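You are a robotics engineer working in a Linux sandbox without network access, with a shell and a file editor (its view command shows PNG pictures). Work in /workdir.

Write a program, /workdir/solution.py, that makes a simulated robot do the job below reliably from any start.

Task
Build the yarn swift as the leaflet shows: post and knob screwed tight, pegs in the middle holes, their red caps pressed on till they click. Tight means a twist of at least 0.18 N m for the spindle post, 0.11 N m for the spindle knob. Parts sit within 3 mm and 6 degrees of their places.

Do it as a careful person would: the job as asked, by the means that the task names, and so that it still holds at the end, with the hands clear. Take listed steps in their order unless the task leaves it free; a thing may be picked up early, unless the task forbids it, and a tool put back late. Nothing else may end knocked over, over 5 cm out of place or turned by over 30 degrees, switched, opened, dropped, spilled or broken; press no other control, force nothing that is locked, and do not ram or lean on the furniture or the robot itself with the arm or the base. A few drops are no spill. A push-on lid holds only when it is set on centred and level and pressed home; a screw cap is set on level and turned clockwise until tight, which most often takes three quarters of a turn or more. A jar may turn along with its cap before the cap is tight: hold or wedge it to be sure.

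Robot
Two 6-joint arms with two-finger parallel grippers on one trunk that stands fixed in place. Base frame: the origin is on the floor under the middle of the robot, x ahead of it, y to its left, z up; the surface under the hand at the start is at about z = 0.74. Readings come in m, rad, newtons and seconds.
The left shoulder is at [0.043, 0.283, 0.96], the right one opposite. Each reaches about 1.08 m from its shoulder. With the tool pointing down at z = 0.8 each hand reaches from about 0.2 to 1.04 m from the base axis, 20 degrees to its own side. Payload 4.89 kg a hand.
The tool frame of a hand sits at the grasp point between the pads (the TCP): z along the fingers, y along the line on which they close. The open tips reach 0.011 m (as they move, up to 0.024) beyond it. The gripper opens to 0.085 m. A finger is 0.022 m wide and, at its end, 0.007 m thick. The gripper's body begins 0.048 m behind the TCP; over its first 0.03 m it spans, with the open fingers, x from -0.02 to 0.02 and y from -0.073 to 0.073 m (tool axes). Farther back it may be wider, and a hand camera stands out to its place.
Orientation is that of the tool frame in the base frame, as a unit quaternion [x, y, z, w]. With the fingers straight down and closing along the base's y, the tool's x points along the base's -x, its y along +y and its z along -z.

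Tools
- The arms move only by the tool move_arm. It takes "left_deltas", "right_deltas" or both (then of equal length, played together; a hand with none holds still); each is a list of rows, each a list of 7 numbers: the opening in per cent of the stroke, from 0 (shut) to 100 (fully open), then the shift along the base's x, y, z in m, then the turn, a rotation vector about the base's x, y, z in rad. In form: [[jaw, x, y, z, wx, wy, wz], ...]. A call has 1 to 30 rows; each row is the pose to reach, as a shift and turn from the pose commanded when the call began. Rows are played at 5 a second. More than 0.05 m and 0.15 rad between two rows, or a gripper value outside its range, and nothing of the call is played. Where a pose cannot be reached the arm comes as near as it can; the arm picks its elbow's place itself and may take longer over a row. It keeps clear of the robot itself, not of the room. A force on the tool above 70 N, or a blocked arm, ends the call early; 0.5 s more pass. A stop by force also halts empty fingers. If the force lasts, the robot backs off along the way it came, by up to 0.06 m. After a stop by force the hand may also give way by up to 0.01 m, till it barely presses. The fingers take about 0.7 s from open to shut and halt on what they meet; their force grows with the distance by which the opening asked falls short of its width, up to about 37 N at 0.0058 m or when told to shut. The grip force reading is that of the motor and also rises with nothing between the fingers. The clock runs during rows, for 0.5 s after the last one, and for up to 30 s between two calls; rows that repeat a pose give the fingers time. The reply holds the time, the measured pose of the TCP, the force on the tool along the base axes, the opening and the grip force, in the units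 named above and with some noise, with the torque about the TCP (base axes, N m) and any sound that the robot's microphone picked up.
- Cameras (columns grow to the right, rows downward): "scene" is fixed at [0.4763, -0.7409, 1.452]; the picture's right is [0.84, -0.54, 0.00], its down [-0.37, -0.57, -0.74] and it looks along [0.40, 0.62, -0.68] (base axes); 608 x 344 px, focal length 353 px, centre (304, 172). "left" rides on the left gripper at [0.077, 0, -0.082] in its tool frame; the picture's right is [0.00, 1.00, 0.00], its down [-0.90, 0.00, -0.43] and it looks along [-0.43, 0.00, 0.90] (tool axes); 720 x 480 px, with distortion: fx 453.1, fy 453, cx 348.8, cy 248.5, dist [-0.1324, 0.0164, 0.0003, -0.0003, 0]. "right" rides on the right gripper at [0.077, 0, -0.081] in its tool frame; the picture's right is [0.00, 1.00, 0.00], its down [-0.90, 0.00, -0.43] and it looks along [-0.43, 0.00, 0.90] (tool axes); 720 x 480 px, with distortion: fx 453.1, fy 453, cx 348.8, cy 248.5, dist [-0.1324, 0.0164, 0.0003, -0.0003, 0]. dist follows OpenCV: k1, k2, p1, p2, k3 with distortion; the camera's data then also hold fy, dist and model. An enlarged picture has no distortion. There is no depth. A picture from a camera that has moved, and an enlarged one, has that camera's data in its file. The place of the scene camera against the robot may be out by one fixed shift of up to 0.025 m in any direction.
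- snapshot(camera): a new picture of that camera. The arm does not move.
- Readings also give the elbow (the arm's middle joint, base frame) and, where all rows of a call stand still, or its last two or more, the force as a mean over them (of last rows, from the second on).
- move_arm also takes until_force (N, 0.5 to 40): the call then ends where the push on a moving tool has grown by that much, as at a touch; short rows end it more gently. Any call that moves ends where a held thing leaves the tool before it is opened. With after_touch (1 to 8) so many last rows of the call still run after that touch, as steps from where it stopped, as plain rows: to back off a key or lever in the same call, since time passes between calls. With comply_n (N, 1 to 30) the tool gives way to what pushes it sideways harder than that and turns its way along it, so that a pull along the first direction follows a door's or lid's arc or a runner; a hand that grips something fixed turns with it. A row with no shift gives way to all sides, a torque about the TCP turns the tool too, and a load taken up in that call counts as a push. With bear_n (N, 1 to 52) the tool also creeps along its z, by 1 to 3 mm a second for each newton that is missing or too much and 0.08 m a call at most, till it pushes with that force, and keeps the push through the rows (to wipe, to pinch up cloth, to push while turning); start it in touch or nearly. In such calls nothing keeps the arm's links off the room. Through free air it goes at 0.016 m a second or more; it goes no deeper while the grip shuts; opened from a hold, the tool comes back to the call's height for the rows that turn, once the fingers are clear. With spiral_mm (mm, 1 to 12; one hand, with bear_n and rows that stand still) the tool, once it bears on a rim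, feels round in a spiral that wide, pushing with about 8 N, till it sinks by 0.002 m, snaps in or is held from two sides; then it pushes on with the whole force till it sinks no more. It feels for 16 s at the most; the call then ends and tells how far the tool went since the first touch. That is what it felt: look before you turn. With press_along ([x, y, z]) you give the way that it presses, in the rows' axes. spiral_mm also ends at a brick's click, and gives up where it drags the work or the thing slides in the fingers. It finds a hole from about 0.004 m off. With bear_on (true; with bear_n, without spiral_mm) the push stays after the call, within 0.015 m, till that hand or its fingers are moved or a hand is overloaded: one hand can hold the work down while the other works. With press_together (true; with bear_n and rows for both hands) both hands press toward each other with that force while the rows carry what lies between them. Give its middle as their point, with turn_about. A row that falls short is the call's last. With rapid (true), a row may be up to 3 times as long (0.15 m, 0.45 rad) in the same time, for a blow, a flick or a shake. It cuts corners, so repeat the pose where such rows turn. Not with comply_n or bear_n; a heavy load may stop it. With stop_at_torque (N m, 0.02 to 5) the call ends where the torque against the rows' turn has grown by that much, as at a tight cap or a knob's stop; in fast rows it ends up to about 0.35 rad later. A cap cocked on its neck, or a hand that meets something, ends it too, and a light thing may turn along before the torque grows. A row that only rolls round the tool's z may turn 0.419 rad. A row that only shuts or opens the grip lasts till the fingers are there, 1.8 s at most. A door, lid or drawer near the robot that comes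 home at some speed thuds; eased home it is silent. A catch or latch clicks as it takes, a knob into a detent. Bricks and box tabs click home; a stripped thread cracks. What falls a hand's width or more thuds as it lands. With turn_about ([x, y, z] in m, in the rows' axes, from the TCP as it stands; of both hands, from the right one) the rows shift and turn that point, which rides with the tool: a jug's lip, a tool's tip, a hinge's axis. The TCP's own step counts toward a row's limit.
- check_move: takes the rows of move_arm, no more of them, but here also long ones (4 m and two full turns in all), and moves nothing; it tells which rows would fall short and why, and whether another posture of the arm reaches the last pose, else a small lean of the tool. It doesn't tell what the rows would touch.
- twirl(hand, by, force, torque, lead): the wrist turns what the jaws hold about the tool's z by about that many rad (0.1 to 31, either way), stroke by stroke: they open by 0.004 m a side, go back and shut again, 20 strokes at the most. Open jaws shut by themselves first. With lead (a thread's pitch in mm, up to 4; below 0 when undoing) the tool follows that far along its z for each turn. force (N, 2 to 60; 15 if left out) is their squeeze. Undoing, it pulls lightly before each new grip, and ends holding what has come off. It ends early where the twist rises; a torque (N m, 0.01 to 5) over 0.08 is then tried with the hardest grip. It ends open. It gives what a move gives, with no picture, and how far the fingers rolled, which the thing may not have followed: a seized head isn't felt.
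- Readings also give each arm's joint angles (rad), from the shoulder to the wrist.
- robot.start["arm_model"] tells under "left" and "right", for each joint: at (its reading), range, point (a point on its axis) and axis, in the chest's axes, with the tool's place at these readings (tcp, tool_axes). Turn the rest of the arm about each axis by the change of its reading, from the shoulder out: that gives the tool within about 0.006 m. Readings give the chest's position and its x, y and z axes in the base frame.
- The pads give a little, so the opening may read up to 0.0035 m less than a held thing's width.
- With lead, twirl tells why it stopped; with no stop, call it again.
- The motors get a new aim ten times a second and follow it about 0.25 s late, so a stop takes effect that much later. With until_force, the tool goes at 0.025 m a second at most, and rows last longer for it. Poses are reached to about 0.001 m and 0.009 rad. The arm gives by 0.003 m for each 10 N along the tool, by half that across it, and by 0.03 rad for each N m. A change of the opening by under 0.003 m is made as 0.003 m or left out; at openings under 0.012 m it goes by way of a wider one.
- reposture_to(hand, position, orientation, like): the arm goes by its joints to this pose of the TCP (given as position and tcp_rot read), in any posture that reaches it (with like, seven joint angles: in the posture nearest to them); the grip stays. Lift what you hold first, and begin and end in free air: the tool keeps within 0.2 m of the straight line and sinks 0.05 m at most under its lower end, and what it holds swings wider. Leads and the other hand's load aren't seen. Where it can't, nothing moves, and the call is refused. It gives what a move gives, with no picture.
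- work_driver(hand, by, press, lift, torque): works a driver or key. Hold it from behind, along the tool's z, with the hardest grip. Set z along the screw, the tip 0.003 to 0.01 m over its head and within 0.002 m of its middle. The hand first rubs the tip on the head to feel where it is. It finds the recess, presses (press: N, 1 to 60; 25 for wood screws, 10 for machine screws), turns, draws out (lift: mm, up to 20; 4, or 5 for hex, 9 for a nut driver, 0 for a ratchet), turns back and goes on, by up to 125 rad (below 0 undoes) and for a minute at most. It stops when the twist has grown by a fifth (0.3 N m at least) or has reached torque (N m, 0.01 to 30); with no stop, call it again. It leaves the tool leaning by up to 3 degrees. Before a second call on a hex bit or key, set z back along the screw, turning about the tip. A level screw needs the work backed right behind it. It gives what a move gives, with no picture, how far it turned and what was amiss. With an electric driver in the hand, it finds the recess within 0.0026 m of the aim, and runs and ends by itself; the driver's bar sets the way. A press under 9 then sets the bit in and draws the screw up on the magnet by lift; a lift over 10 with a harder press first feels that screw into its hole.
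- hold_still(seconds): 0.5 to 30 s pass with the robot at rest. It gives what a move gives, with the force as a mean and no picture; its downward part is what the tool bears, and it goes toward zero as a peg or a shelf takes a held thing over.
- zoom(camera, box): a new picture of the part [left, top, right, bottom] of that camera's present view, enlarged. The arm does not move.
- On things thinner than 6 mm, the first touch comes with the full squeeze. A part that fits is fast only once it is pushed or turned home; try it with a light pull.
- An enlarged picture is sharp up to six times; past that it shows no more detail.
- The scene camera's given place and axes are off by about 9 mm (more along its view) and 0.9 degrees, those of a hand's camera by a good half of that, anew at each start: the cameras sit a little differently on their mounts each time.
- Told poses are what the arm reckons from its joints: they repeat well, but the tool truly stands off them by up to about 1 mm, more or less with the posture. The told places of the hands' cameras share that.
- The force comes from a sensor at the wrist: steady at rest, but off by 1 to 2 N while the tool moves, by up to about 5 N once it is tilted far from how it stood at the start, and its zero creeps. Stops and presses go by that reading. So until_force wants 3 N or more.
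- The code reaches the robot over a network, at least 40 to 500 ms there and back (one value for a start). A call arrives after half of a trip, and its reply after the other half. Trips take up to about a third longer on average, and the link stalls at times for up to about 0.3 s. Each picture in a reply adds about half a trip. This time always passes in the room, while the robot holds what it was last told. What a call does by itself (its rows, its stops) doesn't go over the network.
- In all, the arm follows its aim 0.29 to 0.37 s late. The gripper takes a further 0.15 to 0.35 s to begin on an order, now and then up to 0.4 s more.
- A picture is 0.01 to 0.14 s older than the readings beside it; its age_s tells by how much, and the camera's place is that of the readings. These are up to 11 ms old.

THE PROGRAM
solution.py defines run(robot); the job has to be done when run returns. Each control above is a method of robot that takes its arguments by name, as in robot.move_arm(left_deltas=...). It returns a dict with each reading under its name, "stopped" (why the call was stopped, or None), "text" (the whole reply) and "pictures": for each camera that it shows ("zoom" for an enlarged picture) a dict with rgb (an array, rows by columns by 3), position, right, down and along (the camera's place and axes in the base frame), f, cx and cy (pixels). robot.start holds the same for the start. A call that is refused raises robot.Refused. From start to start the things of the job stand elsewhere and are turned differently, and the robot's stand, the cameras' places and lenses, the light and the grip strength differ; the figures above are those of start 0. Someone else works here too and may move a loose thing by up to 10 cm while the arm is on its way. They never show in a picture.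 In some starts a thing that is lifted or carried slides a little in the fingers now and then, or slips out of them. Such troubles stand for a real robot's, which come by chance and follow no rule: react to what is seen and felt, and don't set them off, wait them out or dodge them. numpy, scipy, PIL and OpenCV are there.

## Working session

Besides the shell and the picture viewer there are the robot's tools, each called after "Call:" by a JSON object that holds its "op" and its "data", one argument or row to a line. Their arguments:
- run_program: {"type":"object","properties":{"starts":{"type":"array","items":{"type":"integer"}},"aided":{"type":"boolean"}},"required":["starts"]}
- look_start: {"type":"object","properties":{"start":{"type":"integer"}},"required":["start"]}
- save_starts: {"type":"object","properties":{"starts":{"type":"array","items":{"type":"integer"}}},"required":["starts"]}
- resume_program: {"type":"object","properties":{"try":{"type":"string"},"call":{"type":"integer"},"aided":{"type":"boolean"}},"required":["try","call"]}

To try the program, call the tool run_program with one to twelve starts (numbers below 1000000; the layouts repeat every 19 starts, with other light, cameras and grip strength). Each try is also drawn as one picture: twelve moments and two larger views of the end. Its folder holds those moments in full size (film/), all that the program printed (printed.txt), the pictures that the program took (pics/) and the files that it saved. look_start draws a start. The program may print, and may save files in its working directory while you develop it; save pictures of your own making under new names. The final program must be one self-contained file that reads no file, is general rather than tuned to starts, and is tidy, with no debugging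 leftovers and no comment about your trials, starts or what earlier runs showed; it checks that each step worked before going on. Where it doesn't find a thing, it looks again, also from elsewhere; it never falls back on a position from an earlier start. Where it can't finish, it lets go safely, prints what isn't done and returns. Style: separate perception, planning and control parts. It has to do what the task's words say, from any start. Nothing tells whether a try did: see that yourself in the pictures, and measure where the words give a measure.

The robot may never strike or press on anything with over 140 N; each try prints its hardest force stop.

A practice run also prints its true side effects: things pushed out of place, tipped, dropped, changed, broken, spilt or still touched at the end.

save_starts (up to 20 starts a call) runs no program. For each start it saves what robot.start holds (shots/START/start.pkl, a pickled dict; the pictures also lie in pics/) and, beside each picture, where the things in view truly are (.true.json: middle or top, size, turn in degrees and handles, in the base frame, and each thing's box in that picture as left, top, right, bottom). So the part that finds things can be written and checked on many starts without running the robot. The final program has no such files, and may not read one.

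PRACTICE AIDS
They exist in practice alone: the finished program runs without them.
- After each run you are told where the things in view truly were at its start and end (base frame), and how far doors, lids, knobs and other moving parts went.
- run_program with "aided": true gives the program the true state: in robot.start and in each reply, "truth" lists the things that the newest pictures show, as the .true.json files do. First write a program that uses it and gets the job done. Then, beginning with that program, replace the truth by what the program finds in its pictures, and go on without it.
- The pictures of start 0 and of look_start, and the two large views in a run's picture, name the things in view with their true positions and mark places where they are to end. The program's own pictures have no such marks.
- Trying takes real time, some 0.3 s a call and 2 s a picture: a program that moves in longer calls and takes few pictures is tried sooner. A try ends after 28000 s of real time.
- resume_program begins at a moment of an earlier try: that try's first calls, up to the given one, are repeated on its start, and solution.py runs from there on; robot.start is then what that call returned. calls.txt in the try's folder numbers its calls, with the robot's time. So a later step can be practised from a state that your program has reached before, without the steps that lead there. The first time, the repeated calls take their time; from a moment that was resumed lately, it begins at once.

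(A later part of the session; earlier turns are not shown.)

```bash
cd /workdir; cat src/d_control.py
```

```text
# ======================================================================================
# Control
# ======================================================================================

ROLL_RANGE = 2.8
THREAD_PITCH = 1 * MM
SQUEEZE = 8 * MM


class Link:
    """The way to the robot; it keeps what the microphone picks up."""

    def __init__(self, robot):
        self.robot, self.sounds = robot, ""

    def call(self, control, **arguments):
        try:
            reply = getattr(self.robot, control)(**arguments)
        except self.robot.Refused as refusal:
            raise Trouble(f"a call was refused: {refusal}") from refusal
        self.sounds += reply.get("heard") or ""
        return reply


class Hand:
    """One arm with its gripper and camera."""

    def __init__(self, link, side):
        self.link, self.side, self.arm = link, side, Arm(side)
        self.mount = np.zeros(6)
        self.load, self.grasp = None, None
        self.in_free_air = True
        self.read(link.robot.start)
        self.opening = min(self.width, JAW_STROKE)
        self.forget_aim()
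        self.first_picture, self.first_tool = link.robot.start["pictures"][side], self.tool

    # Readings

    def read(self, reply):
        self.tool = pose(reply[self.side + "_position"], Rotation.from_quat(reply[self.side + "_tcp_rot"]).as_matrix())
        self.force = np.array(reply[self.side + "_contact_force"])
        self.torque = np.array(reply[self.side + "_wrist_torque"])
        self.width = reply[self.side + "_width"]
        if self.load is not None:
            self.load.frame = self.tool @ inverse(self.grasp.tool)

    def forget_aim(self):
        """Rows count from the commanded pose; where a call has moved that, take the measured one."""
        self.aim, self.aim_readings = self.tool.copy(), 1

    def refine_aim(self):
        """After a move through free air the measured pose tells a little more of the commanded one."""
        self.aim_readings = min(self.aim_readings + 1, 10)
        error = change_between(self.aim, self.tool)
        far_off = np.linalg.norm(error[:3]) > 3 * MM or np.linalg.norm(error[3:]) > 0.03
        self.aim = changed(self.aim, error / (1 if far_off else self.aim_readings))

    @property
    def posture(self):
        posture = self.arm.posture(self.tool, 0.6)
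        if posture is None:
            raise Trouble(f"the {self.side} arm is in an unknown posture")
        return posture

    @property
    def pads(self):
        """The point between the pads, near their tips."""
        return to_world(self.tool, (0, 0, finger_reach(self.width) - 0.01))

    def carried(self):
        """Spheres for the gripper and its load, in the tool frame."""
        spheres = [hand_spheres(round(self.width, 3))]
        if self.load is not None:
            spheres.append(placed_spheres(self.load.kind, inverse(self.grasp.tool)))
        return np.vstack(spheres)

    # Pictures

    def view_of(self, picture):
        return View(picture, self.mount, [solid.placed(self.tool) for solid in finger_solids(self.width)])

    def snapshot(self):
        return self.view_of(self.link.call("snapshot", camera=self.side)["pictures"][self.side])

    def close_up(self, point, radius):
        """An enlarged picture of a ball about a point."""
        lens = View(self.first_picture, self.mount)
        local = to_world(self.first_tool, to_local(self.tool, point))
        half = np.clip(radius * lens.pixels_per_metre(local), lens.size[1] / 12, lens.size[1] / 2 - 1)
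        half = half * lens.size / lens.size[1]
        middle = np.clip(lens.project(local), half, lens.size - half)
        corners = np.rint(np.concatenate([middle - half, middle + half])).astype(int).tolist()
        return self.view_of(self.link.call("zoom", camera=self.side, box=corners)["pictures"]["zoom"])

    def views_of(self, part):
        """Close pictures of a part; a long one is taken end by end."""
        solids = SHAPES[part.kind].solids
        heights = [solid.frame[2, 3] + side * solid.half[2] for solid in solids for side in (-1, 1)]
        low, high = min(heights), max(heights)
        if high - low > 0.06:
            return [self.close_up(to_world(part.frame, (0, 0, z)), 0.028) for z in (low + 0.015, high - 0.01)]
        views = [self.close_up(to_world(part.frame, (0, 0, (low + high) / 2)), 0.033)]
        return views + [self.snapshot()] if part.kind in BARS else views

    # Moves

    def play(self, tools, **options):
        """Move through tool poses in one call; tell why it stopped early, if it did."""
        return self.arrive(self.link.call("move_arm", **self.rows(tools), **options), tools, "bear_n" in options)

    def rows(self, tools):
        jaw = float(np.clip(100 * self.opening / JAW_STROKE, 0, 100))
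        return {self.side + "_deltas": [[jaw, *change_between(self.aim, tool).tolist()] for tool in tools]}

    def arrive(self, reply, tools, crept=False):
        """Take in how a move through tool poses has ended."""
        self.read(reply)
        if reply["stopped"] and "on the row's line" in reply["stopped"]:
            line = tools[-1][:3, 3] - self.aim[:3, 3]
            self.aim = shifted(self.aim, line * ((self.tool[:3, 3] - self.aim[:3, 3]) @ line) / (line @ line + 1e-12))
        elif reply["stopped"] or crept:
            self.forget_aim()
        else:
            self.aim = tools[-1].copy()
        if self.load is not None and self.width < self.grasp.width - 5 * MM:
            part, self.load = self.load, None
            part.state = "lost"
            raise Trouble(f"the {part.kind} left the {self.side} hand")
        return reply["stopped"]

    def follow(self, stops):
        """Go through postures in free air, starting and ending gently."""
        self.in_free_air = True
        step, angle = (0.02, 0.08) if self.load is not None else (0.036, 0.125)
        way = stops[:1] + [posture for a, b in zip(stops, stops[1:]) for posture in self.arm.sweep(a, b, step, angle)]
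        way = [(way[0] + way[1]) / 2, *way[1:-1], (way[-2] + way[-1]) / 2, way[-1], way[-1]]
        for first in range(0, len(way), 20):
            if stopped := self.play([self.arm.tool(posture) for posture in way[first:first + 20]]):
                raise Trouble(f"the {self.side} arm was stopped: {stopped}")
        self.refine_aim()

    def slide(self, goal, step=0.012, **options):
        """Go to a pose in a straight line; tell why the move stopped early, if it did."""
        self.in_free_air = False
        step = max(step, np.linalg.norm(goal[:3, 3] - self.aim[:3, 3]) / 28)
        return self.play(line_between(self.aim, goal, step)[1:] + [goal], **options)

    def rise(self, height=HOVER, step=0.012):
        """Go up by a height, or by as much of it as the arm reaches."""
        tools = [hover_over(self.arm, self.aim, height * share) for share in (1, 0.75, 0.5, 0.25)]
        self.slide(next((tool for tool in tools if self.arm.posture(tool, 0.1) is not None), self.aim), step)

    def back_off(self):
        """Leave the work straight upward."""
        if not self.in_free_air:
            self.rise(step=3 * MM)
            self.in_free_air = True

    def withdraw(self, opening):
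        """Open the fingers and draw them back along themselves."""
        self.set_jaws(opening)
        self.slide(drawn_back(self.aim), 6 * MM)
        self.in_free_air = True

    def line_up(self, goal, height, along):
        """Hold the load over a pose, most truly along one direction; give the pose to aim at for that.

        The arm only goes to the points of a grid; slight tilts of the load put it on different ones.
        """
        tried = []
        for tilts in itertools.product((0, 0.007, -0.007), repeat=2):
            aim = changed(goal, np.array([0, 0, 0, *tilts, 0]))
            self.slide(shifted(aim @ self.grasp.tool, UP * height))
            stray = (self.load.frame - goal)[:3, 3]
            tried.append((np.hypot(stray @ along, 0.3 * stray @ np.cross(UP, along)), aim))
            note("  line up", stray @ along * 1000, stray @ np.cross(UP, along) * 1000)
            if tried[-1][0] < 0.2 * MM:
                break
        return min(tried, key=lambda trial: trial[0])[1]

    def lower(self, goal, start, end):
        """Bring the load down from one height over a pose to another, or till it touches; tell the height reached."""
        self.slide(shifted(goal @ self.grasp.tool, UP * start))
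        self.slide(shifted(goal @ self.grasp.tool, UP * end), 2 * MM, until_force=4)
        note(" lowered", (self.load.frame - goal)[:3, 3] * 1000, self.force, self.torque)
        return self.load.frame[2, 3] - goal[2, 3]

    def feel_for_hole(self, goal):
        """Circle with a light push till the load sinks; tell its height over a pose."""
        self.play([self.aim] * 5, bear_n=8, spiral_mm=3, press_along=[0.0, 0.0, -1.0])
        note(" SPIRAL", (self.load.frame - goal)[:3, 3] * 1000, self.force, self.torque)
        return self.load.frame[2, 3] - goal[2, 3]

    # The grip

    def set_jaws(self, opening):
        self.opening = opening
        self.play([self.aim] * 2)

    def grip(self, width):
        """Shut the fingers hard; tell whether they found this width."""
        self.set_jaws(width - SQUEEZE)
        return -4 * MM < self.width - width < 2 * MM

    def take_on(self, part, grasp):
        """Count a gripped part as the load; the pads have drawn it to their middle and set it square."""
        pads = to_local(self.tool, self.pads)
        change = inverse(self.tool) @ grasp.at(part.frame)
        rotation = turn((0, 1, 0), np.arctan2(change[0, 2], change[2, 2]))
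        between_pads = pose(to_world(change, pads) * (1, 0, 1) - rotation @ pads, rotation)
        self.load, self.grasp = part, grasp
        part.origin, part.state = part.frame, "held"
        self.hold_at(self.tool @ between_pads @ inverse(grasp.tool))

    def hold_at(self, frame):
        self.load.frame, self.grasp = frame, replace(self.grasp, tool=inverse(frame) @ self.tool)

    def let_go(self, frame):
        """Leave the load at a pose and open the fingers."""
        part, self.load = self.load, None
        part.settle(frame)
        self.set_jaws(self.grasp.width + RELEASE_PLAY)

    # Screwing

    def roll_to(self, roll, step, **options):
        """Turn about the tool's own axis; tell why the turn stopped early, if it did."""
        angle = roll - self.posture[5]
        angles = np.linspace(0, angle, min(int(abs(angle) / step) + 2, 30))[1:]
        return self.play([self.aim @ upright(0, 0, 0, a) for a in (*angles, angle)], **options)

    def regrip(self, point, roll):
        """Open, turn the wrist to a roll and shut again with the tool at a point; tell the idle wrist's twist."""
        self.set_jaws(self.grasp.width + 0.01)
        self.slide(shifted(self.aim, UP * 8 * MM))
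        self.forget_aim()
        self.roll_to(roll, 0.4)
        self.refine_aim()
        self.slide(pose(point, self.aim[:3, :3]))
        idle = self.torque[2]
        if not self.grip(self.grasp.width):
            raise Trouble("what is being screwed has left the fingers")
        return idle

    def tighten(self, twist, idle):
        """Push down and turn on in small steps until a twist is felt twice; tell the second greatest one."""
        felt = [0.0, 0.0]
        self.slide(shifted(self.aim, -UP * 6 * MM), 2 * MM)
        while len(felt) < 22 and sorted(felt)[-2] < twist and max(felt) < 1.4 * twist:
            self.play([self.aim @ upright(0, 0, 0, 0.04)] * 3)
            felt.append(self.torque[2] - idle)
            note(" tighten", self.posture[5], felt[-1], self.force, self.tool[2, 3] * 1000)
        self.slide(shifted(self.aim, UP * 5 * MM), 2 * MM)
        return max(sorted(felt)[-2], max(felt) / 1.4)

    def screw(self, run, twist):
        """Screw down what the fingers hold, by about a run, until it resists with more than a twist.

        The push during each stroke pins the work to the table.
        """
        start, travel = self.tool[:3, 3], 0.0
        while travel < run + 3 * MM:
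            roll = self.posture[5]
            resists = self.roll_to(ROLL_RANGE, 0.2, bear_n=8, stop_at_torque=0.08)
            travel += (self.posture[5] - roll) / (2 * np.pi) * THREAD_PITCH
            note(" stroke", bool(resists), travel * 1000, (self.tool[:3, 3] - start) * 1000, self.force, self.torque)
            if resists:
                if self.tighten(1.4 * twist, self.regrip(start - UP * travel, -1.0)) > 1.2 * twist:
                    return
                travel += 0.13 * THREAD_PITCH
            self.regrip(start - UP * travel, -ROLL_RANGE)
        raise Trouble("the thread does not come tight")


def slide_together(hands, goals, step):
    """Take hands to their goals in straight lines, in step with each other."""
    changes = [change_between(hand.aim, goal) for hand, goal in zip(hands, goals)]
    count = min(int(max(np.linalg.norm(change[:3]) for change in changes) / step) + 1, 28)
    shares = [*np.arange(1, count + 1) / count, 1.0]
    ways = [[changed(hand.aim, change * share) for share in shares] for hand, change in zip(hands, changes)]
    rows = {name: deltas for hand, way in zip(hands, ways) for name, deltas in hand.rows(way).items()}
    reply = hands[0].link.call("move_arm", **rows)
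    for hand, way in zip(hands, ways):
        hand.in_free_air = False
        hand.arrive(reply, way)


def press_till_snaps(hands, tops, count, most):
    """Push down from the poses of first touch until so many snaps are heard or a force is reached, then ease off.

    Tells how many snaps were heard.
    """
    def go_to(height, step):
        slide_together(hands, [shifted(top, UP * height) for top in tops], step)

    go_to(4 * MM, 4 * MM)
    link, idle = hands[0].link, [hand.force[2] for hand in hands]
    earlier = link.sounds.count("snap")
    for height in np.arange(1, -30, -1.5) * MM:
        go_to(height, 2 * MM)
        force = max(hand.force[2] - zero for hand, zero in zip(hands, idle))
        sunk = max(top[2, 3] - hand.tool[2, 3] for hand, top in zip(hands, tops))
        note(" press", height * 1000, np.array([[hand.force[2] - zero, (hand.tool - top)[2, 3] * 1000] for hand, zero, top in zip(hands, idle, tops)]).ravel())
        if link.sounds.count("snap") >= earlier + count or force > most or sunk > 0.018:
            break
    go_to(8 * MM, 1.5 * MM)
    return link.sounds.count("snap") - earlier
```

```bash
cd /workdir; cat src/e_job.py
```

```text
# ======================================================================================
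# The job
# ======================================================================================

# Rounds of places to look at the table from: x, distance to the arm's own side, z, and the tool's tilt.
SURVEY_ROUNDS = (((0.62, 0.50, 1.17, 0.0), (0.78, 0.50, 1.17, 0.1), (0.78, 0.14, 1.17, 0.1), (0.62, 0.14, 1.17, 0.0)),
                 ((0.50, 0.32, 1.10, 0.3), (0.70, 0.66, 1.12, 0.2), (0.88, 0.60, 1.12, 0.4), (0.88, 0.32, 1.15, 0.4),
                  (0.70, 0.00, 1.12, 0.4)))
# Looks at the washers: the tool's lean, tilt and roll, its distance, and how far it stands aside.
CALIBRATION_LOOKS = ((0, 0, 0, 0.24, 0.10), (0, 0, 0, 0.24, -0.10), (0.35, 0, 0, 0.15, 0), (0, 0, 1.5, 0.14, 0),
                     (0, 0, 0, 0.14, 0), (0, 0, -1.5, 0.14, 0), (-0.35, 0, 0, 0.15, 0), (0, 0.25, 0, 0.18, 0))
# The heights over its place to which a part is lowered, and below which it has found its way in.
LOWERING = {**dict.fromkeys([*BARS, "spacer"], (-3 * MM, 3 * MM)), **dict.fromkeys(TWISTS, (-3 * MM, 7.5 * MM)),
            "washer": (-3 * MM, 8 * MM), "peg": (0.7 * MM, 8 * MM), "cap": (1.8 * MM, 5.5 * MM)}
# How far outward of its hole's middle a peg is aimed, attempt by attempt: on the inner side its foot jams.
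PEG_BIASES = (0.35 * MM, -0.05 * MM, 0.75 * MM)
PEG_STARTED = 11.5 * MM
MOST_STEPS, MOST_TROUBLES = 90, 14


class Workshop:
    """The hands at the table: how they get about and how they look at things."""

    def __init__(self, robot):
        self.link = Link(robot)
        self.hands = {side: Hand(self.link, side) for side in ("left", "right")}
        self.scene = Scene()
        self.planner = Planner(self.scene, [hand.arm for hand in self.hands.values()])

    def travel(self, hand, tool, opening=None, parking=True):
        """Take a hand through free air to a pose, with the other one out of the way."""
        goal = hand.arm.posture(tool, 0.05)
        if goal is None:
            raise Trouble(f"a pose is out of the {hand.side} arm's reach")
        other = next(other for other in self.hands.values() if other is not hand)
        if parking:
            self.park(other)
        load = [] if other.load is None else other.load.solids()
        room = self.planner.room(more=arm_as_solids(other.arm, other.posture, other.width) + load)
        opening = hand.opening if opening is None else opening
        carried = hand.carried() if hand.load else np.vstack([hand.carried(), hand_spheres(round(opening, 3))])
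        stops = room.route(hand.arm, hand.posture, goal, carried)
        if stops is None:
            raise Trouble(f"there is no free way for the {hand.side} arm")
        hand.opening = opening
        hand.follow(stops)

    def park(self, hand):
        rest = pose((0.50, 0.52 * hand.arm.sign, 1.10), TOOL_DOWN)
        if np.linalg.norm(hand.tool[:3, 3] - rest[:3, 3]) > 0.02:
            self.travel(hand, rest, parking=False)

    def wide_views(self, hand, stops):
        views = []
        for x, y, z, tilt in stops:
            self.travel(hand, pose((x, y * hand.arm.sign, z), tool_rotation(0, tilt)))
            if hand.opening < JAW_STROKE - MM:
                hand.set_jaws(JAW_STROKE)
            views.append(hand.snapshot())
        return views

    def calibrate(self, hand, washers):
        """Look at the washers from several sides to learn how the hand's camera sits; give their poses."""
        views = []
        for farther, enough in ((0.0, 0.65), (0.03, 0.4)):
            middle = (washers[0][:3, 3] + washers[1][:3, 3]) / 2
            for lean, tilt, roll, distance, aside in CALIBRATION_LOOKS:
                twist = turn((1, 0, 0), lean) @ turn(UP, roll)
                tool = viewpoint(hand.arm, middle, distance + farther, aside, tilt, twist)
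                if tool is not None:
                    self.travel(hand, tool)
                    views.append(hand.close_up(middle, 0.062))
            mount, found, support = calibrate(views, washers, hand.mount)
            note(hand.side, mount * 1000, [w[:3, 3] * 1000 for w in found], support)
            if support > enough:
                hand.mount = mount
                return found
        raise Trouble(f"the {hand.side} camera could not be calibrated")

    def first_look(self):
        """Find the washers, calibrate the cameras on them, and then find everything else."""
        views, washers = {side: [] for side in self.hands}, []
        for stops in SURVEY_ROUNDS:
            for side, hand in self.hands.items():
                views[side] += self.wide_views(hand, stops)
            every = views["left"] + views["right"]
            if not washers and len(found := find_washers(every)) == 2:
                self.scene.leaflet, washers = find_leaflet(every), found
                for side in ("right", "left"):
                    washers = self.calibrate(self.hands[side], washers)
                    for view in views[side]:
                        view.mount_on(self.hands[side].mount)
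            if washers:
                find_fixtures(self.scene, every, washers)
                find_lost(self.scene, every)
                if not self.scene.in_state("lost"):
                    return
        raise Trouble("not found: " + ", ".join(part.kind for part in self.scene.in_state("lost")))

    def survey(self):
        """Look over the whole table again, and from further places where something is missing."""
        views = []
        for stops in SURVEY_ROUNDS:
            for hand in self.hands.values():
                views += self.wide_views(hand, stops)
            update_scene(self.scene, views)
            note("survey lost", [p.kind for p in self.scene.in_state("lost")])
            if not self.scene.in_state("lost"):
                return

    def look_at_swift(self, hand):
        self.travel(hand, viewpoint(hand.arm, self.scene.base[:3, 3], 0.33))
        if not refit_swift(self.scene, [hand.snapshot()]):
            raise Trouble("the swift is not where it was")

    def check_load(self, hand):
        frame = locate_load(hand.views_of(hand.load), hand.load, hand.tool, hand.pads)
        if frame is None:
            raise Trouble(f"the {hand.load.kind} does not sit right between the fingers")
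        hand.hold_at(frame)


class Builder(Workshop):
    """Carries out the planner's moves until the swift stands."""

    # Taking and leaving parts

    def approach(self, hand, move, parking=True):
        """Go over a part and look where it is exactly; give the tool's pose for the grasp."""
        part, grasp = move.part, move.grasp
        note("PICK", part.kind, "seat" if move.seat else "by", hand.side, grasp.cost, move.cost, part.frame[:3, 3], hand.arm.posture(grasp.at(part.frame)))
        self.travel(hand, hover_over(hand.arm, grasp.at(part.frame), HOVER), grasp.opening, parking)
        frame = locate_part(self.scene, hand.views_of(part), part)
        if frame is None:
            if part.state == "loose":
                part.settle(None)
            raise Trouble(f"the {part.kind} is not where it was")
        change, part.frame = change_between(part.frame, frame), frame
        if np.linalg.norm(change[:3]) > 0.012 or np.linalg.norm(change[3:]) > 0.3:
            raise Surprise(f"the {part.kind} lies another way")
        hand.slide(hover_over(hand.arm, grasp.at(frame), 0.05))
        return grasp.at(frame)

    def straddle(self, hand, move):
        """Come down with a finger on either side of a part."""
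        tool = self.approach(hand, move)
        stopped = hand.slide(tool, 5 * MM, until_force=6)
        note(" down", stopped, (hand.tool - tool)[:3, 3] * 1000)
        if stopped and hand.tool[2, 3] > tool[2, 3] + 2 * MM:
            raise Trouble(f"something is in the way to the {move.part.kind}")

    def grip(self, hand, move):
        self.straddle(hand, move)
        if move.part.kind == "washer" and floor_under(move.part) > 0:
            hand.slide(shifted(hand.aim, -UP * 6 * MM), 1.5 * MM, until_force=3)
            note(" touched", (hand.tool - move.grasp.at(move.part.frame))[2, 3] * 1000, hand.force)
        if not hand.grip(move.grasp.width):
            hand.set_jaws(move.grasp.opening)
            raise Trouble(f"the {move.part.kind} could not be gripped")
        note(" closed", hand.width * 1000, hand.force)

    def leave(self, hand, frame):
        hand.let_go(frame)
        hand.rise()
        hand.refine_aim()

    def push_along(self, hand, move, force):
        """Follow a move's way with the fingers about its bar; give where that ends, or None if it is blocked."""
        error = move.part.frame @ inverse(move.drag[0])
        tools = drag_tools(move.grasp, [error @ frame for frame in move.drag])
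        stopped = hand.play(tools[1:] + tools[-1:], until_force=force)
        note(" dragged", stopped, hand.force)
        return None if stopped else error @ move.goal

    def drag(self, hand, move):
        """Pull a bar or the whole swift over the table."""
        self.grip(hand, move)
        start = hand.tool
        frame = self.push_along(hand, move, 12)
        hand.set_jaws(move.grasp.width + RELEASE_PLAY)
        if move.seat is None:
            move.part.settle(frame)
        else:
            self.scene.shift_swift((hand.tool - start)[:3, 3] * (1, 1, 0))
        if frame is None:
            raise Trouble(f"the {move.part.kind} met something")
        hand.rise(step=6 * MM)
        if move.seat is not None:
            self.survey()

    def nudge(self, hand, move):
        """Push a part over the table with shut fingers, and look where it has gone."""
        self.straddle(hand, move)
        self.push_along(hand, move, 6)
        move.part.settle(None)
        hand.slide(shifted(hand.aim, 0.1 * (move.drag[0] - move.goal)[:3, 3]))
        hand.rise(step=6 * MM)
        self.survey()

    def turn_arms(self, hand, move):
        """Nudge the swift's arms round without gripping them, so that they do not rock."""
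        self.straddle(hand, move)
        frame = self.push_along(hand, move, 6)
        if frame is None:
            raise Trouble("the swift's arms met something")
        self.scene.move_swift(self.scene.base, frame @ inverse(move.seat.place))
        hand.rise(step=6 * MM)
        self.look_at_swift(hand)

    def set_down(self, hand, goal, sure=True):
        """Put the load on the table or into its rack; when not sure, leave it wherever it touches."""
        kind = hand.load.kind
        self.travel(hand, hover_over(hand.arm, goal @ hand.grasp.tool, 0.045))
        if sure:
            self.check_load(hand)
        short = hand.lower(goal, 0.035, -3 * MM)
        if kind == "peg" and short > 3 * MM:
            short = hand.feel_for_hole(goal)
        if short > 4 * MM + hand.grasp.drop and sure:
            raise Trouble(f"something is in the way of the {kind}")
        self.leave(hand, shifted(goal, (hand.load.frame - goal)[:3, 3] * (1, 1, 0)))

    def hand_over(self, giver, move):
        """Hold a bar up for the other hand, which takes it over its top face and lays it down."""
        part, taker, grasp = move.part, self.hands[move.partner.arm.side], move.partner.grasp
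        self.travel(giver, move.goal @ giver.grasp.tool)
        self.check_load(giver)
        giver.slide(move.goal @ giver.grasp.tool)
        self.travel(taker, drawn_back(grasp.at(part.frame)), grasp.opening, parking=False)
        if taker.slide(grasp.at(part.frame), 5 * MM, until_force=6) or not taker.grip(grasp.width):
            taker.withdraw(grasp.opening)
            raise Trouble(f"the {part.kind} could not be taken over")
        note(" TAKEN OVER", taker.width * 1000, taker.force, giver.force)
        giver.load = None
        taker.take_on(part, grasp)
        part.origin = move.partner.goal
        giver.withdraw(move.grasp.opening)
        self.set_down(taker, move.partner.goal)

    # Putting parts into the swift

    def bring(self, hand, seat, twin):
        """Take the load over its seat and look at both; give the pose that it has to take."""
        scene, room = self.scene, self.planner.room()
        over = shifted(scene.place_of(seat) @ twin @ hand.grasp.tool, UP * (seat.entry + 0.02))
        self.travel(hand, seat_viewpoint(hand.arm, room, over, mouth_of(scene, seat), seat.kind, hand.grasp))
        self.check_load(hand)
        refit_swift(scene, [hand.snapshot()], hand.load.solids())
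        view = hand.close_up(mouth_of(scene, seat), 0.035 if seat.kind == "upper base" else 0.02)
        place = locate_seat(scene, view, seat, hand.load.solids())
        if place is None:
            raise Trouble(f"the seat of the {seat.kind} is not where it was")
        tool = place @ twin @ hand.grasp.tool
        askew = seat.kind in TWISTS and (flat_distance(tool, place) > 2.5 * MM or tool[2, 2] > -0.999)
        if askew or room.gap_along(hand.arm, [shifted(tool, UP * 6 * MM)], hand_spheres(round(hand.width, 3))) < 0:
            raise Trouble(f"the {seat.kind} has to be gripped anew")
        hand.slide(shifted(tool, UP * (seat.entry + 0.02)))
        return place @ twin

    def level_off(self, hand, goal):
        """Raise a load that has slid down on its way in, so that it does not hold the swift's arm down."""
        frame = locate_load(hand.views_of(hand.load), hand.load, hand.tool, hand.pads, self.scene.solids())
        if frame is not None and frame[2, 3] < hand.load.frame[2, 3] - 2 * MM:
            note(" LEVEL OFF", (frame - hand.load.frame)[:3, 3] * 1000)
            hand.slide(shifted(hand.aim, UP * (goal[2, 3] - frame[2, 3])), 1.5 * MM)

    def start_peg(self, hand, seat, goal, bias):
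        """Bring a peg's foot just into its hole; give the pose to aim at from there, or None if it rubs.

        A foot that rubs drags the arm down, which then springs back and shakes the other pegs out.
        """
        def height():
            view = hand.close_up(mouth_of(self.scene, seat), 0.03)
            return height_of_hole(self.scene, view, seat, [solid.grown(MM) for solid in hand.load.solids()])

        outward = self.scene.rotor[:3, :3] @ seat.place[:3, 3] * (1, 1, 0) / PEG_HOLES[1]
        aim = hand.line_up(shifted(goal, bias * outward), seat.entry + 5 * MM, outward)
        level = height()
        hand.lower(aim, seat.entry + 5 * MM, PEG_STARTED)
        dip = level - height()
        note(" START PEG", bias * 1000, "dip", dip * 1000, "r", (hand.load.frame - goal)[:3, 3] @ outward * 1000)
        return aim if dip < 1.1 * MM else None

    def lower_into(self, hand, seat, goal, attempt):
        """Lower the load toward its pose in a seat; tell the height over that pose at which it ends."""
        start, end = seat.entry + 5 * MM, LOWERING[seat.kind][0]
        if seat.kind == "peg":
            start, goal = PEG_STARTED, self.start_peg(hand, seat, goal, PEG_BIASES[attempt])
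        if goal is None:
            return start
        short = hand.lower(goal, start, end)
        if seat.kind in ("peg", "cap"):
            self.level_off(hand, shifted(goal, UP * end))
            return short
        for _ in range(2):
            short = hand.feel_for_hole(goal) if short > LOWERING[seat.kind][1] else short
        if short < seat.entry:
            self.scene.shift_swift((hand.load.frame - goal)[:3, 3] * (1, 1, 0))
        return short

    def insert(self, hand, move):
        """Lower the load into its seat, looking again where it misses; give the pose that it has there."""
        seat = move.seat
        twin = pose(rotation=(inverse(self.scene.place_of(seat)) @ move.goal)[:3, :3])
        for attempt in range(3):
            goal = self.bring(hand, seat, twin)
            short = self.lower_into(hand, seat, goal, attempt)
            if short < LOWERING[seat.kind][1]:
                return goal
            hand.rise(seat.entry + 0.02 - short, 2 * MM)
        raise Trouble(f"the {seat.kind} does not go into its seat")

    def screw_on(self, hand, seat):
        """Screw down the gripped part that sits on its thread."""
        try:
            hand.screw(seat.entry - 3 * MM, TWISTS[seat.kind])
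        finally:
            hand.set_jaws(hand.grasp.width + RELEASE_PLAY)
        seat.fast = True
        hand.rise()
        self.look_at_swift(hand)

    def press_on(self, moves):
        """Press caps home from above with shut fingers, all at once."""
        hands, tops = [self.hands[move.arm.side] for move in moves], []
        for hand, move in zip(hands, moves):
            tool = self.approach(hand, move, parking=hand is hands[0])
            tops.append(poke(to_world(move.part.frame, (0, 0, CAP_HEIGHT)), tool[:3, :3]))
            hand.set_jaws(0.0)
        loose = [move.seat for move in moves if not move.seat.fast]
        snaps = press_till_snaps(hands, tops, len(loose), 42)
        for i, seat in enumerate(loose):
            seat.fast, seat.presses = i < snaps, seat.presses + 1
        for hand in hands:
            hand.rise(0.03)
        if snaps < len(loose):
            raise Trouble("a cap does not click")

    def fit(self, hand, move):
        """Build the load into the swift and look that it sits there."""
        part, seat = move.part, move.seat
        if seat.kind == "lower base":
            self.set_down(hand, move.goal)
            self.scene.move_swift(part.frame, part.frame)
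            goal = part.frame
        else:
            goal = self.insert(hand, move)
        if seat.kind in TWISTS:
            hand.load = None
            self.scene.fill(seat, part)
            self.screw_on(hand, seat)
            return
        if hand.load is not None:
            self.leave(hand, goal)
        self.scene.fill(seat, part)
        frame = locate_part(self.scene, hand.views_of(part), part)
        if frame is None or flat_distance(frame, part.frame) > 5 * MM:
            raise Trouble(f"the {part.kind} is not seen in its seat")

    # The course of the job

    def choose_site(self):
        site = self.scene.site = self.planner.choose_site()
        self.scene.move_swift(site, site)

    def carry_out(self, move):
        hand, built = self.hands[move.arm.side], move.part.state == "built"
        self.link.sounds = ""
        if move.drag and built and move.seat.turns:
            self.turn_arms(hand, move)
        elif move.drag:
            (self.drag if move.grasp.width else self.nudge)(hand, move)
        elif built and move.part.kind == "cap":
            self.press_on([move, move.partner] if move.partner else [move])
        elif built:
            self.grip(hand, move)
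            hand.grasp = move.grasp
            self.screw_on(hand, move.seat)
        else:
            self.grip(hand, move)
            hand.take_on(move.part, move.grasp)
            hand.rise()
            self.check_load(hand)
            if move.partner:
                self.hand_over(hand, move)
            elif move.seat is None:
                self.set_down(hand, move.goal)
            else:
                self.fit(hand, move)
        if "thud" in self.link.sounds:
            raise Trouble("something fell")

    def empty_hands(self):
        """Draw the hands up out of the work and put back what they hold."""
        for hand in self.hands.values():
            hand.back_off()
            if hand.load is not None:
                move = self.planner.put_back(hand.arm, hand.load, hand.grasp)
                self.set_down(hand, hand.load.origin if move is None else move.goal, sure=False)

    def build(self):
        """Work through the leaflet; after any trouble, and once at the end, look at everything anew."""
        unsure, checked, troubles = False, False, 0
        for _ in range(MOST_STEPS):
            tried = []
            try:
                if unsure:
                    self.empty_hands()
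                    self.survey()
                    unsure, checked = False, True
                elif move := self.planner.next_move():
                    checked, tried = False, [move.grasp.at(move.part.frame)]
                    self.carry_out(move)
                elif checked:
                    return
                else:
                    unsure = True
            except Trouble as trouble:
                print("Looking again:", trouble)
                note("TROUBLE", trouble)
                unsure, troubles = not isinstance(trouble, Surprise), troubles + 1
                self.planner.failed += tried * unsure
                if troubles > MOST_TROUBLES:
                    break
            save_state(self)
        raise Trouble("the job does not get on")

    def stand_clear(self):
        self.empty_hands()
        for hand in self.hands.values():
            self.park(hand)


def run(robot):
    builder = Builder(robot)
    try:
        builder.first_look()
        builder.choose_site()
        builder.build()
        print("The swift is built.")
    except Trouble as trouble:
        missing = [seat.kind for seat in builder.scene.seats if not seat.fast]
        print(f"Stopped, as {trouble}. Not in place: {', '.join(missing)}.")
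    try:
        builder.stand_clear()
    except Trouble as trouble:
        print(f"The hands could not be parked, as {trouble}.")
```

```bash
cd /workdir; cat src/a_model.py
```

```text
"""Build a yarn swift with two arms.

The file has five parts: the model of the parts and of the gripper, perception, planning,
control, and the job itself.  Lengths are in metres, angles in radians, forces in newtons.
A pose is a 4 x 4 matrix; a part's origin is the middle of its underside, with z up.
"""
import copy
import functools
import itertools
from dataclasses import dataclass, field, replace

import cv2
import numpy as np
from scipy.optimize import least_squares
from scipy.spatial.transform import Rotation

# ======================================================================================
# Model
# ======================================================================================

MM = 0.001
UP = np.array([0.0, 0.0, 1.0])
TABLE_Z = 0.74


class Trouble(Exception):
    """A step did not go as planned."""


class Surprise(Trouble):
    """A closer look has shown that a step has to be planned anew."""


def turn(axis, angle):
    return Rotation.from_rotvec(np.asarray(axis, float) * angle).as_matrix()


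def pose(position=(0, 0, 0), rotation=np.eye(3)):
    matrix = np.eye(4)
    matrix[:3, :3], matrix[:3, 3] = rotation, position
    return matrix


def upright(x, y, z=TABLE_Z, yaw=0.0):
    return pose((x, y, z), turn(UP, yaw))


def shifted(frame, offset):
    return pose(frame[:3, 3] + offset, frame[:3, :3])


def inverse(frame):
    return pose(-frame[:3, 3] @ frame[:3, :3], frame[:3, :3].T)


def change_between(start, end):
    """The shift and the rotation vector that take one pose to another."""
    return np.concatenate([end[:3, 3] - start[:3, 3], Rotation.from_matrix(end[:3, :3] @ start[:3, :3].T).as_rotvec()])


def changed(frame, change):
    return pose(frame[:3, 3] + change[:3], Rotation.from_rotvec(change[3:]).as_matrix() @ frame[:3, :3])


def to_world(frame, points):
    return np.asarray(points) @ frame[:3, :3].T + frame[:3, 3]


def to_local(frame, points):
    return (np.asarray(points) - frame[:3, 3]) @ frame[:3, :3]


def yaw_of(frame):
    return np.arctan2(frame[1, 0], frame[0, 0])


def heading(angle):
    return np.array([np.cos(angle), np.sin(angle), 0.0])


def wrap(angle, period=2 * np.pi):
    return (angle + period / 2) % period - period / 2


def flat_distance(a, b):
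    return float(np.linalg.norm(a[:2, 3] - b[:2, 3]))


@dataclass
class Solid:
    """A box, or a cylinder about its own z, given by its middle and its half sizes."""
    frame: np.ndarray
    half: np.ndarray
    round: bool = False

    def placed(self, frame):
        return Solid(frame @ self.frame, self.half, self.round)

    def grown(self, margin):
        return Solid(self.frame, self.half + margin, self.round)

    def extent(self):
        """Half the sizes of an upright box about it."""
        return abs(self.frame[:3, :3]) @ self.half

    def distance(self, points):
        local = np.abs(to_local(self.frame, points))
        if self.round:
            local = np.stack([np.hypot(local[..., 0], local[..., 1]), local[..., 2]], -1)
        out = local - (self.half[1:] if self.round else self.half)
        return np.linalg.norm(np.maximum(out, 0), axis=-1) + np.minimum(out.max(-1), 0)

    def hides(self, eye, points, margin):
        """Tell for each point whether the solid, grown by margin, lies between it and the eye."""
        start = to_local(self.frame, eye)
        ray = to_local(self.frame, points) - start + 1e-12
        half = self.half + margin
        a, b = (-half - start) / ray, (half - start) / ray
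        near, far = np.minimum(a, b), np.maximum(a, b)
        if self.round:
            square = (ray[..., :2] ** 2).sum(-1)
            middle = -(ray[..., :2] @ start[:2]) / square
            spread = np.sqrt(np.maximum(middle ** 2 - (start[:2] @ start[:2] - half[0] ** 2) / square, 0))
            near[..., :2], far[..., :2] = (middle - spread)[..., None], (middle + spread)[..., None]
        return np.maximum(near.max(-1), 0) < np.minimum(far.min(-1), 1)

    def spheres(self):
        """Spheres that fill the solid and points on its edges, as rows of x, y, z and radius."""
        radius = self.half.min()
        counts = np.ceil(2 * (self.half - radius) / max(radius, 8 * MM)).astype(int) + 1
        centres = np.array(list(itertools.product(*map(np.linspace, radius - self.half, self.half - radius, counts))))
        if self.round:
            centres = centres[np.hypot(*centres[:, :2].T) <= self.half[0] - radius + MM]
            edges = np.array([heading(angle) * self.half[0] + UP * end * self.half[2]
                              for angle in np.arange(10) * np.pi / 5 for end in (-1, 1)])
        else:
            counts = np.ceil(2 * self.half / 0.014).astype(int) + 1
            edges = np.array(list(itertools.product(*map(np.linspace, -self.half, self.half, counts))))
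            edges = edges[np.isclose(abs(edges), self.half).sum(1) >= 2]
        radii = np.concatenate([np.full(len(centres), radius), np.zeros(len(edges))])
        return np.column_stack([to_world(self.frame, np.vstack([centres, edges])), radii])


def box(low, high):
    low, high = np.array(low, float), np.array(high, float)
    return Solid(pose((low + high) / 2), np.abs(high - low) / 2)


def cylinder(radius, bottom, top):
    return Solid(pose((0, 0, (bottom + top) / 2)), np.array([radius, radius, (top - bottom) / 2]), True)


@dataclass
class Shape:
    """What a part fills, and the edges by which it shows in a picture."""
    solids: list
    lines: list = field(default_factory=list)       # straight edges: pairs of points
    rims: list = field(default_factory=list)        # level circles: x, z, radius
    profiles: list = field(default_factory=list)    # turned surfaces: radius and z, from below

    def bottom(self, frame):
        """The height of the lowest point in a pose."""
        heights = [to_world(frame, line)[:, 2] for line in self.lines]
        heights += [frame[2, 3] + profile @ (-np.hypot(*frame[2, :2]), frame[2, 2]) for profile in self.profiles]
        return np.concatenate(heights).min()


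def prism_lines(outline, width):
    corners = [[np.array([x, side * width / 2, z]) for x, z in outline] for side in (-1, 1)]
    lines = [(ring[i - 1], ring[i]) for ring in corners for i in range(len(ring))]
    return lines + list(zip(*corners))


def fixture_shape(length, width, height):
    """A block that is screwed to the table by a tab at either end."""
    end, side = length / 2, width / 2
    solids = [box((-end, -side, 0), (end, side, height)), box((-end - 0.016, -8 * MM, 0), (end + 0.016, 8 * MM, 4 * MM))]
    return Shape(solids, prism_lines([(-end, 0), (end, 0), (end, height), (-end, height)], width))


def bar_shape(size, notch_up, rims):
    length, width, height, notch = size
    end, gap, side = length / 2, notch / 2, width / 2
    back, face = (0, height) if notch_up else (height, 0)
    outline = [(-end, back), (end, back), (end, face), (gap, face), (gap, height / 2),
               (-gap, height / 2), (-gap, face), (-end, face)]
    solids = [box((-end, -side, 0), (-gap, side, height)), box((gap, -side, 0), (end, side, height)),
              box((-end, -side, back), (end, side, height / 2))]
    return Shape(solids, prism_lines(outline, width), rims)


def turned_shape(profiles, cylinders, rims=()):
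    """All arguments are in millimetres."""
    return Shape([cylinder(*np.multiply(c, MM)) for c in cylinders],
                 rims=[(0, z * MM, radius * MM) for radius, z in rims],
                 profiles=[np.array(profile) * MM for profile in profiles])


def joined(turned, other):
    return Shape(turned.solids + other.solids, other.lines, other.rims, turned.profiles)


BASE_SIZE = BASE_LENGTH, BASE_WIDTH, BASE_HEIGHT, BASE_NOTCH = 0.260, 0.040, 0.022, 0.0412
ARM_SIZE = ARM_LENGTH, ARM_WIDTH, ARM_HEIGHT, ARM_NOTCH = 0.400, 0.032, 0.018, 0.0328
BARS = {"lower base": BASE_SIZE, "upper base": BASE_SIZE, "lower arm": ARM_SIZE, "upper arm": ARM_SIZE}
PEG_HOLES = (0.10, 0.14, 0.18)
RACK_SIZE, RACK_PITCH = (0.180, 0.034, 0.020), 0.050
HOLDER_SIZE, HOLDER_SEAT = (0.098, 0.040, 0.006), 0.015
CAP_HEIGHT = 0.021
TWISTS = {"post": 0.18, "knob": 0.11}       # in N m: what counts as tight

ARM_HOLES = [(side * x, z, 5 * MM) for side in (-1, 1) for x in PEG_HOLES for z in (0, ARM_HEIGHT)]
STUD = turned_shape([[(3, 11), (3, 31), (2, 32)]], [(3, 11, 32)])
SHAPES = {
    "lower base": joined(STUD, bar_shape(BASE_SIZE, True, [])),
    "upper base": bar_shape(BASE_SIZE, False, [(0, z, 3.5 * MM) for z in (BASE_HEIGHT / 2, BASE_HEIGHT)]),
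    "lower arm": bar_shape(ARM_SIZE, True, ARM_HOLES + [(0, z, 4.4 * MM) for z in (0, ARM_HEIGHT / 2)]),
    "upper arm": bar_shape(ARM_SIZE, False, ARM_HOLES + [(0, z, 4.4 * MM) for z in (ARM_HEIGHT / 2, ARM_HEIGHT)]),
    "post": turned_shape([[(14, 0), (14, 39.3), (13.3, 40)], [(4, 40), (4, 75.5)], [(3, 75.5), (3, 84.2), (2.2, 85)]],
                         [(14, 0, 40), (4, 40, 75.5), (3, 75.5, 85)]),
    "washer": turned_shape([[(13.5, 0), (14, 0.5), (14, 2.5), (13.5, 3)]], [(14, 0, 3)], [(5.0, 3)]),
    "spacer": turned_shape([[(17.5, 0), (18, 0.5), (18, 9.5), (17.5, 10)]], [(18, 0, 10)], [(4.4, 10)]),
    "knob": turned_shape([[(9, 0), (9, 8)], [(14.3, 8), (15, 10), (15, 20.3), (13, 24)]], [(9, 0, 8), (15, 8, 24)]),
    "peg": turned_shape([[(3.3, -15.8), (4.7, -14.4), (4.7, 0)], [(7.5, 0.2), (7.5, 74.8)],
                         [(3.5, 75), (3.5, 81.9), (2.4, 83)]], [(4.7, -16, 0), (7.5, 0, 75), (3.5, 75, 83)]),
    "cap": turned_shape([[(8, 0), (10.3, 2.3), (11.75, 6.4), (11.75, 11.8), (9.9, 16.5), (5.9, 19.6), (0.1, 20.5)]],
                        [(12, 0, 21)], [(3.6, 0)]),
    "rack": fixture_shape(*RACK_SIZE),
    "holder": fixture_shape(*HOLDER_SIZE),
}


@dataclass(eq=False)
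class Part:
    """One thing on the table; its state is 'loose', 'held', 'built', 'fixed' or 'lost'."""
    kind: str
    frame: np.ndarray = None
    state: str = "lost"
    origin: np.ndarray = None       # where a hand last took it from

    def solids(self):
        return [solid.placed(self.frame) for solid in SHAPES[self.kind].solids]

    def ground(self):
        """The height of what it rests on."""
        return max(TABLE_Z, SHAPES[self.kind].bottom(self.frame))

    def settle(self, frame, state="loose"):
        self.frame, self.state = frame, "lost" if frame is None else state


@dataclass(eq=False)
class Seat:
    """Where a part belongs in the swift."""
    kind: str
    place: np.ndarray       # in the frame of the base, or of the arms for what turns with them
    entry: float            # how far above that place the part first meets the swift
    turns: bool = False
    part: Part = None
    fast: bool = False      # its part is in and, where that is asked, screwed tight or clicked home
    presses: int = 0


HOLE_PLACES = [PEG_HOLES[1] * heading(i * np.pi / 2) for i in range(4)]


def leaflet_steps():
    """The steps of the leaflet in their order; a step is a list of seats for one kind of part."""
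    def on_axis(kind, z, entry, yaw=0.0, turns=False):
        return [Seat(kind, upright(0, 0, z * MM, yaw), entry * MM, turns)]

    def on_arms(kind, z, entry):
        return [Seat(kind, pose(hole + UP * z * MM), entry * MM, True) for hole in HOLE_PLACES]

    return [on_axis("lower base", 0, 0), on_axis("upper base", 0, 22, np.pi / 2), on_axis("post", 22, 10),
            on_axis("washer", 62, 45), on_axis("spacer", 65, 42),
            on_axis("lower arm", 75, 32, 0, True), on_axis("upper arm", 75, 23, np.pi / 2, True),
            on_axis("washer", 93, 14), on_axis("knob", 97.5, 9.5), on_arms("peg", 93, 16), on_arms("cap", 168, 8)]


def rack_seats(rack):
    return [rack @ pose(((i - 1.5) * RACK_PITCH, 0, RACK_SIZE[2])) for i in range(4)]


def body_middle(kind):
    """The middle of a bar, or of the thickest piece of a turned part, in the part's own frame."""
    if kind in BARS:
        return UP * BARS[kind][2] / 2
    return max(SHAPES[kind].solids, key=lambda solid: solid.half[0]).frame[:3, 3]


def long_axis(kind, frame):
    return frame[:3, 0 if kind in BARS else 2]


def resting(kind, x, y, yaw=0.0, pitch=0.0, roll=0.0):
    """The pose of a part that touches the table in some attitude, with the middle of its body over x, y."""
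    rotation = Rotation.from_euler("xyz", (roll, pitch, yaw)).as_matrix()
    frame = pose((x, y, 0) - rotation @ body_middle(kind), rotation)
    return shifted(frame, UP * (TABLE_Z - SHAPES[kind].bottom(frame)))


class Scene:
    """What is known of the table and of the swift so far."""

    def __init__(self):
        self.steps = leaflet_steps()
        self.seats = [seat for step in self.steps for seat in step]
        self.parts = [Part(kind) for kind in [seat.kind for seat in self.seats] + ["rack", "holder"]]
        self.leaflet, self.table_edge, self.holder_seats = None, 0.5, []
        self.site = None                    # where the swift is to stand
        self.base = self.rotor = None       # the frames of its foot and of its arms

    def all_of(self, kind):
        return [part for part in self.parts if part.kind == kind]

    def one(self, kind):
        return self.all_of(kind)[0]

    def in_state(self, state):
        return [part for part in self.parts if part.state == state]

    def solids(self, without=()):
        solids = [] if self.leaflet is None else [self.leaflet]
        for part in self.parts:
            if part.state not in ("lost", "held") and part not in without:
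                solids += part.solids()
        return solids

    def stores(self, kind):
        """The free places for a kind of part in the peg rack or on the washer holder."""
        rack = self.one("rack").frame
        frames = self.holder_seats if kind == "washer" else rack_seats(rack) if kind == "peg" and rack is not None else []
        return [frame for frame in frames
                if all(flat_distance(part.frame, frame) > 0.01 for part in self.in_state("loose"))]

    def open_seats(self):
        """The unfinished seats of the first step that is not done."""
        steps = ([seat for seat in step if not seat.fast] for step in self.steps)
        return next((seats for seats in steps if seats), [])

    def built(self, turns):
        return [seat for seat in self.seats if seat.part is not None and seat.turns == turns]

    def place_of(self, seat):
        return (self.rotor if seat.turns else self.base) @ seat.place

    def move_swift(self, base, rotor):
        self.base, self.rotor = base, rotor
        for seat in self.built(False) + self.built(True):
            seat.part.frame = self.place_of(seat)

    def shift_swift(self, offset):
        self.move_swift(shifted(self.base, offset), shifted(self.rotor, offset))

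    def fill(self, seat, part):
        seat.part, seat.fast = part, seat.kind not in ("post", "knob", "cap")
        part.settle(self.place_of(seat), "built")

    def vacate(self, seat):
        seat.part.state, seat.part, seat.fast = "lost", None, False


JAW_STROKE = 0.085
CAMERA_PLACE = (0.077, 0.0, -0.082)
FINGER_HALF_WIDTH = 0.011


def finger_reach(opening):
    """How far the finger tips stand out beyond the tool point."""
    return float(np.interp(opening, [0, 0.015, 0.029, 0.047, 0.066, 0.085],
                           [0.0242, 0.0243, 0.0237, 0.0215, 0.0175, 0.011]))


def finger_solids(opening):
    """The fingers and their linkage in the tool frame."""
    tip, inner = finger_reach(opening), opening / 2
    knuckle = np.interp(opening, [0.0, 0.047, 0.085], [0.064, 0.068, 0.075])
    solids = []
    for side in (-1, 1):
        solids += [box((-0.011, side * inner, tip - 0.038), (0.011, side * (inner + 0.008), tip)),
                   box((-0.011, side * inner, tip - 0.038), (0.011, side * (inner + 0.015), tip - 0.006)),
                   box((-0.018, side * inner, tip - 0.070), (0.018, side * (inner + 0.032), tip - 0.040)),
                   box((-0.015, side * 0.02, -0.092), (0.015, side * knuckle, -0.052))]
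    return solids


HAND_BODY = [box((-0.018, -0.035, -0.10), (0.018, 0.035, -0.048)),      # palm
             cylinder(0.039, -0.18, -0.098),
             box((0.063, -0.016, -0.116), (0.099, 0.016, -0.082)),      # camera
             box((0.035, -0.008, -0.126), (0.070, 0.008, -0.104)),      # its bracket
             box((-0.057, -0.019, -0.121), (-0.030, 0.019, -0.082))]    # plug housing


@functools.lru_cache(maxsize=None)
def hand_spheres(opening):
    return np.vstack([solid.spheres() for solid in finger_solids(opening) + HAND_BODY])


@functools.lru_cache(maxsize=None)
def part_spheres(kind):
    return np.vstack([solid.spheres() for solid in SHAPES[kind].solids])


def moved_spheres(spheres, frame):
    return np.column_stack([to_world(frame, spheres[:, :3]), spheres[:, 3]])


def placed_spheres(kind, frame):
    return moved_spheres(part_spheres(kind), frame)


def solids_near(solids, low, high, margin):
    """Those solids that may come within a margin of the box between two corners."""
    for solid in solids:
        extent = solid.extent() + margin
        if ((solid.frame[:3, 3] + extent > low) & (solid.frame[:3, 3] - extent < high)).all():
            yield solid


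def clearance(spheres, solids, enough=0.03):
    """The least gap between spheres and solids, counted up to 'enough'."""
    low, high = (spheres[:, :3] - spheres[:, 3:]).min(0), (spheres[:, :3] + spheres[:, 3:]).max(0)
    return min([enough] + [(solid.distance(spheres[:, :3]) - spheres[:, 3]).min()
                           for solid in solids_near(solids, low, high, enough)])
```

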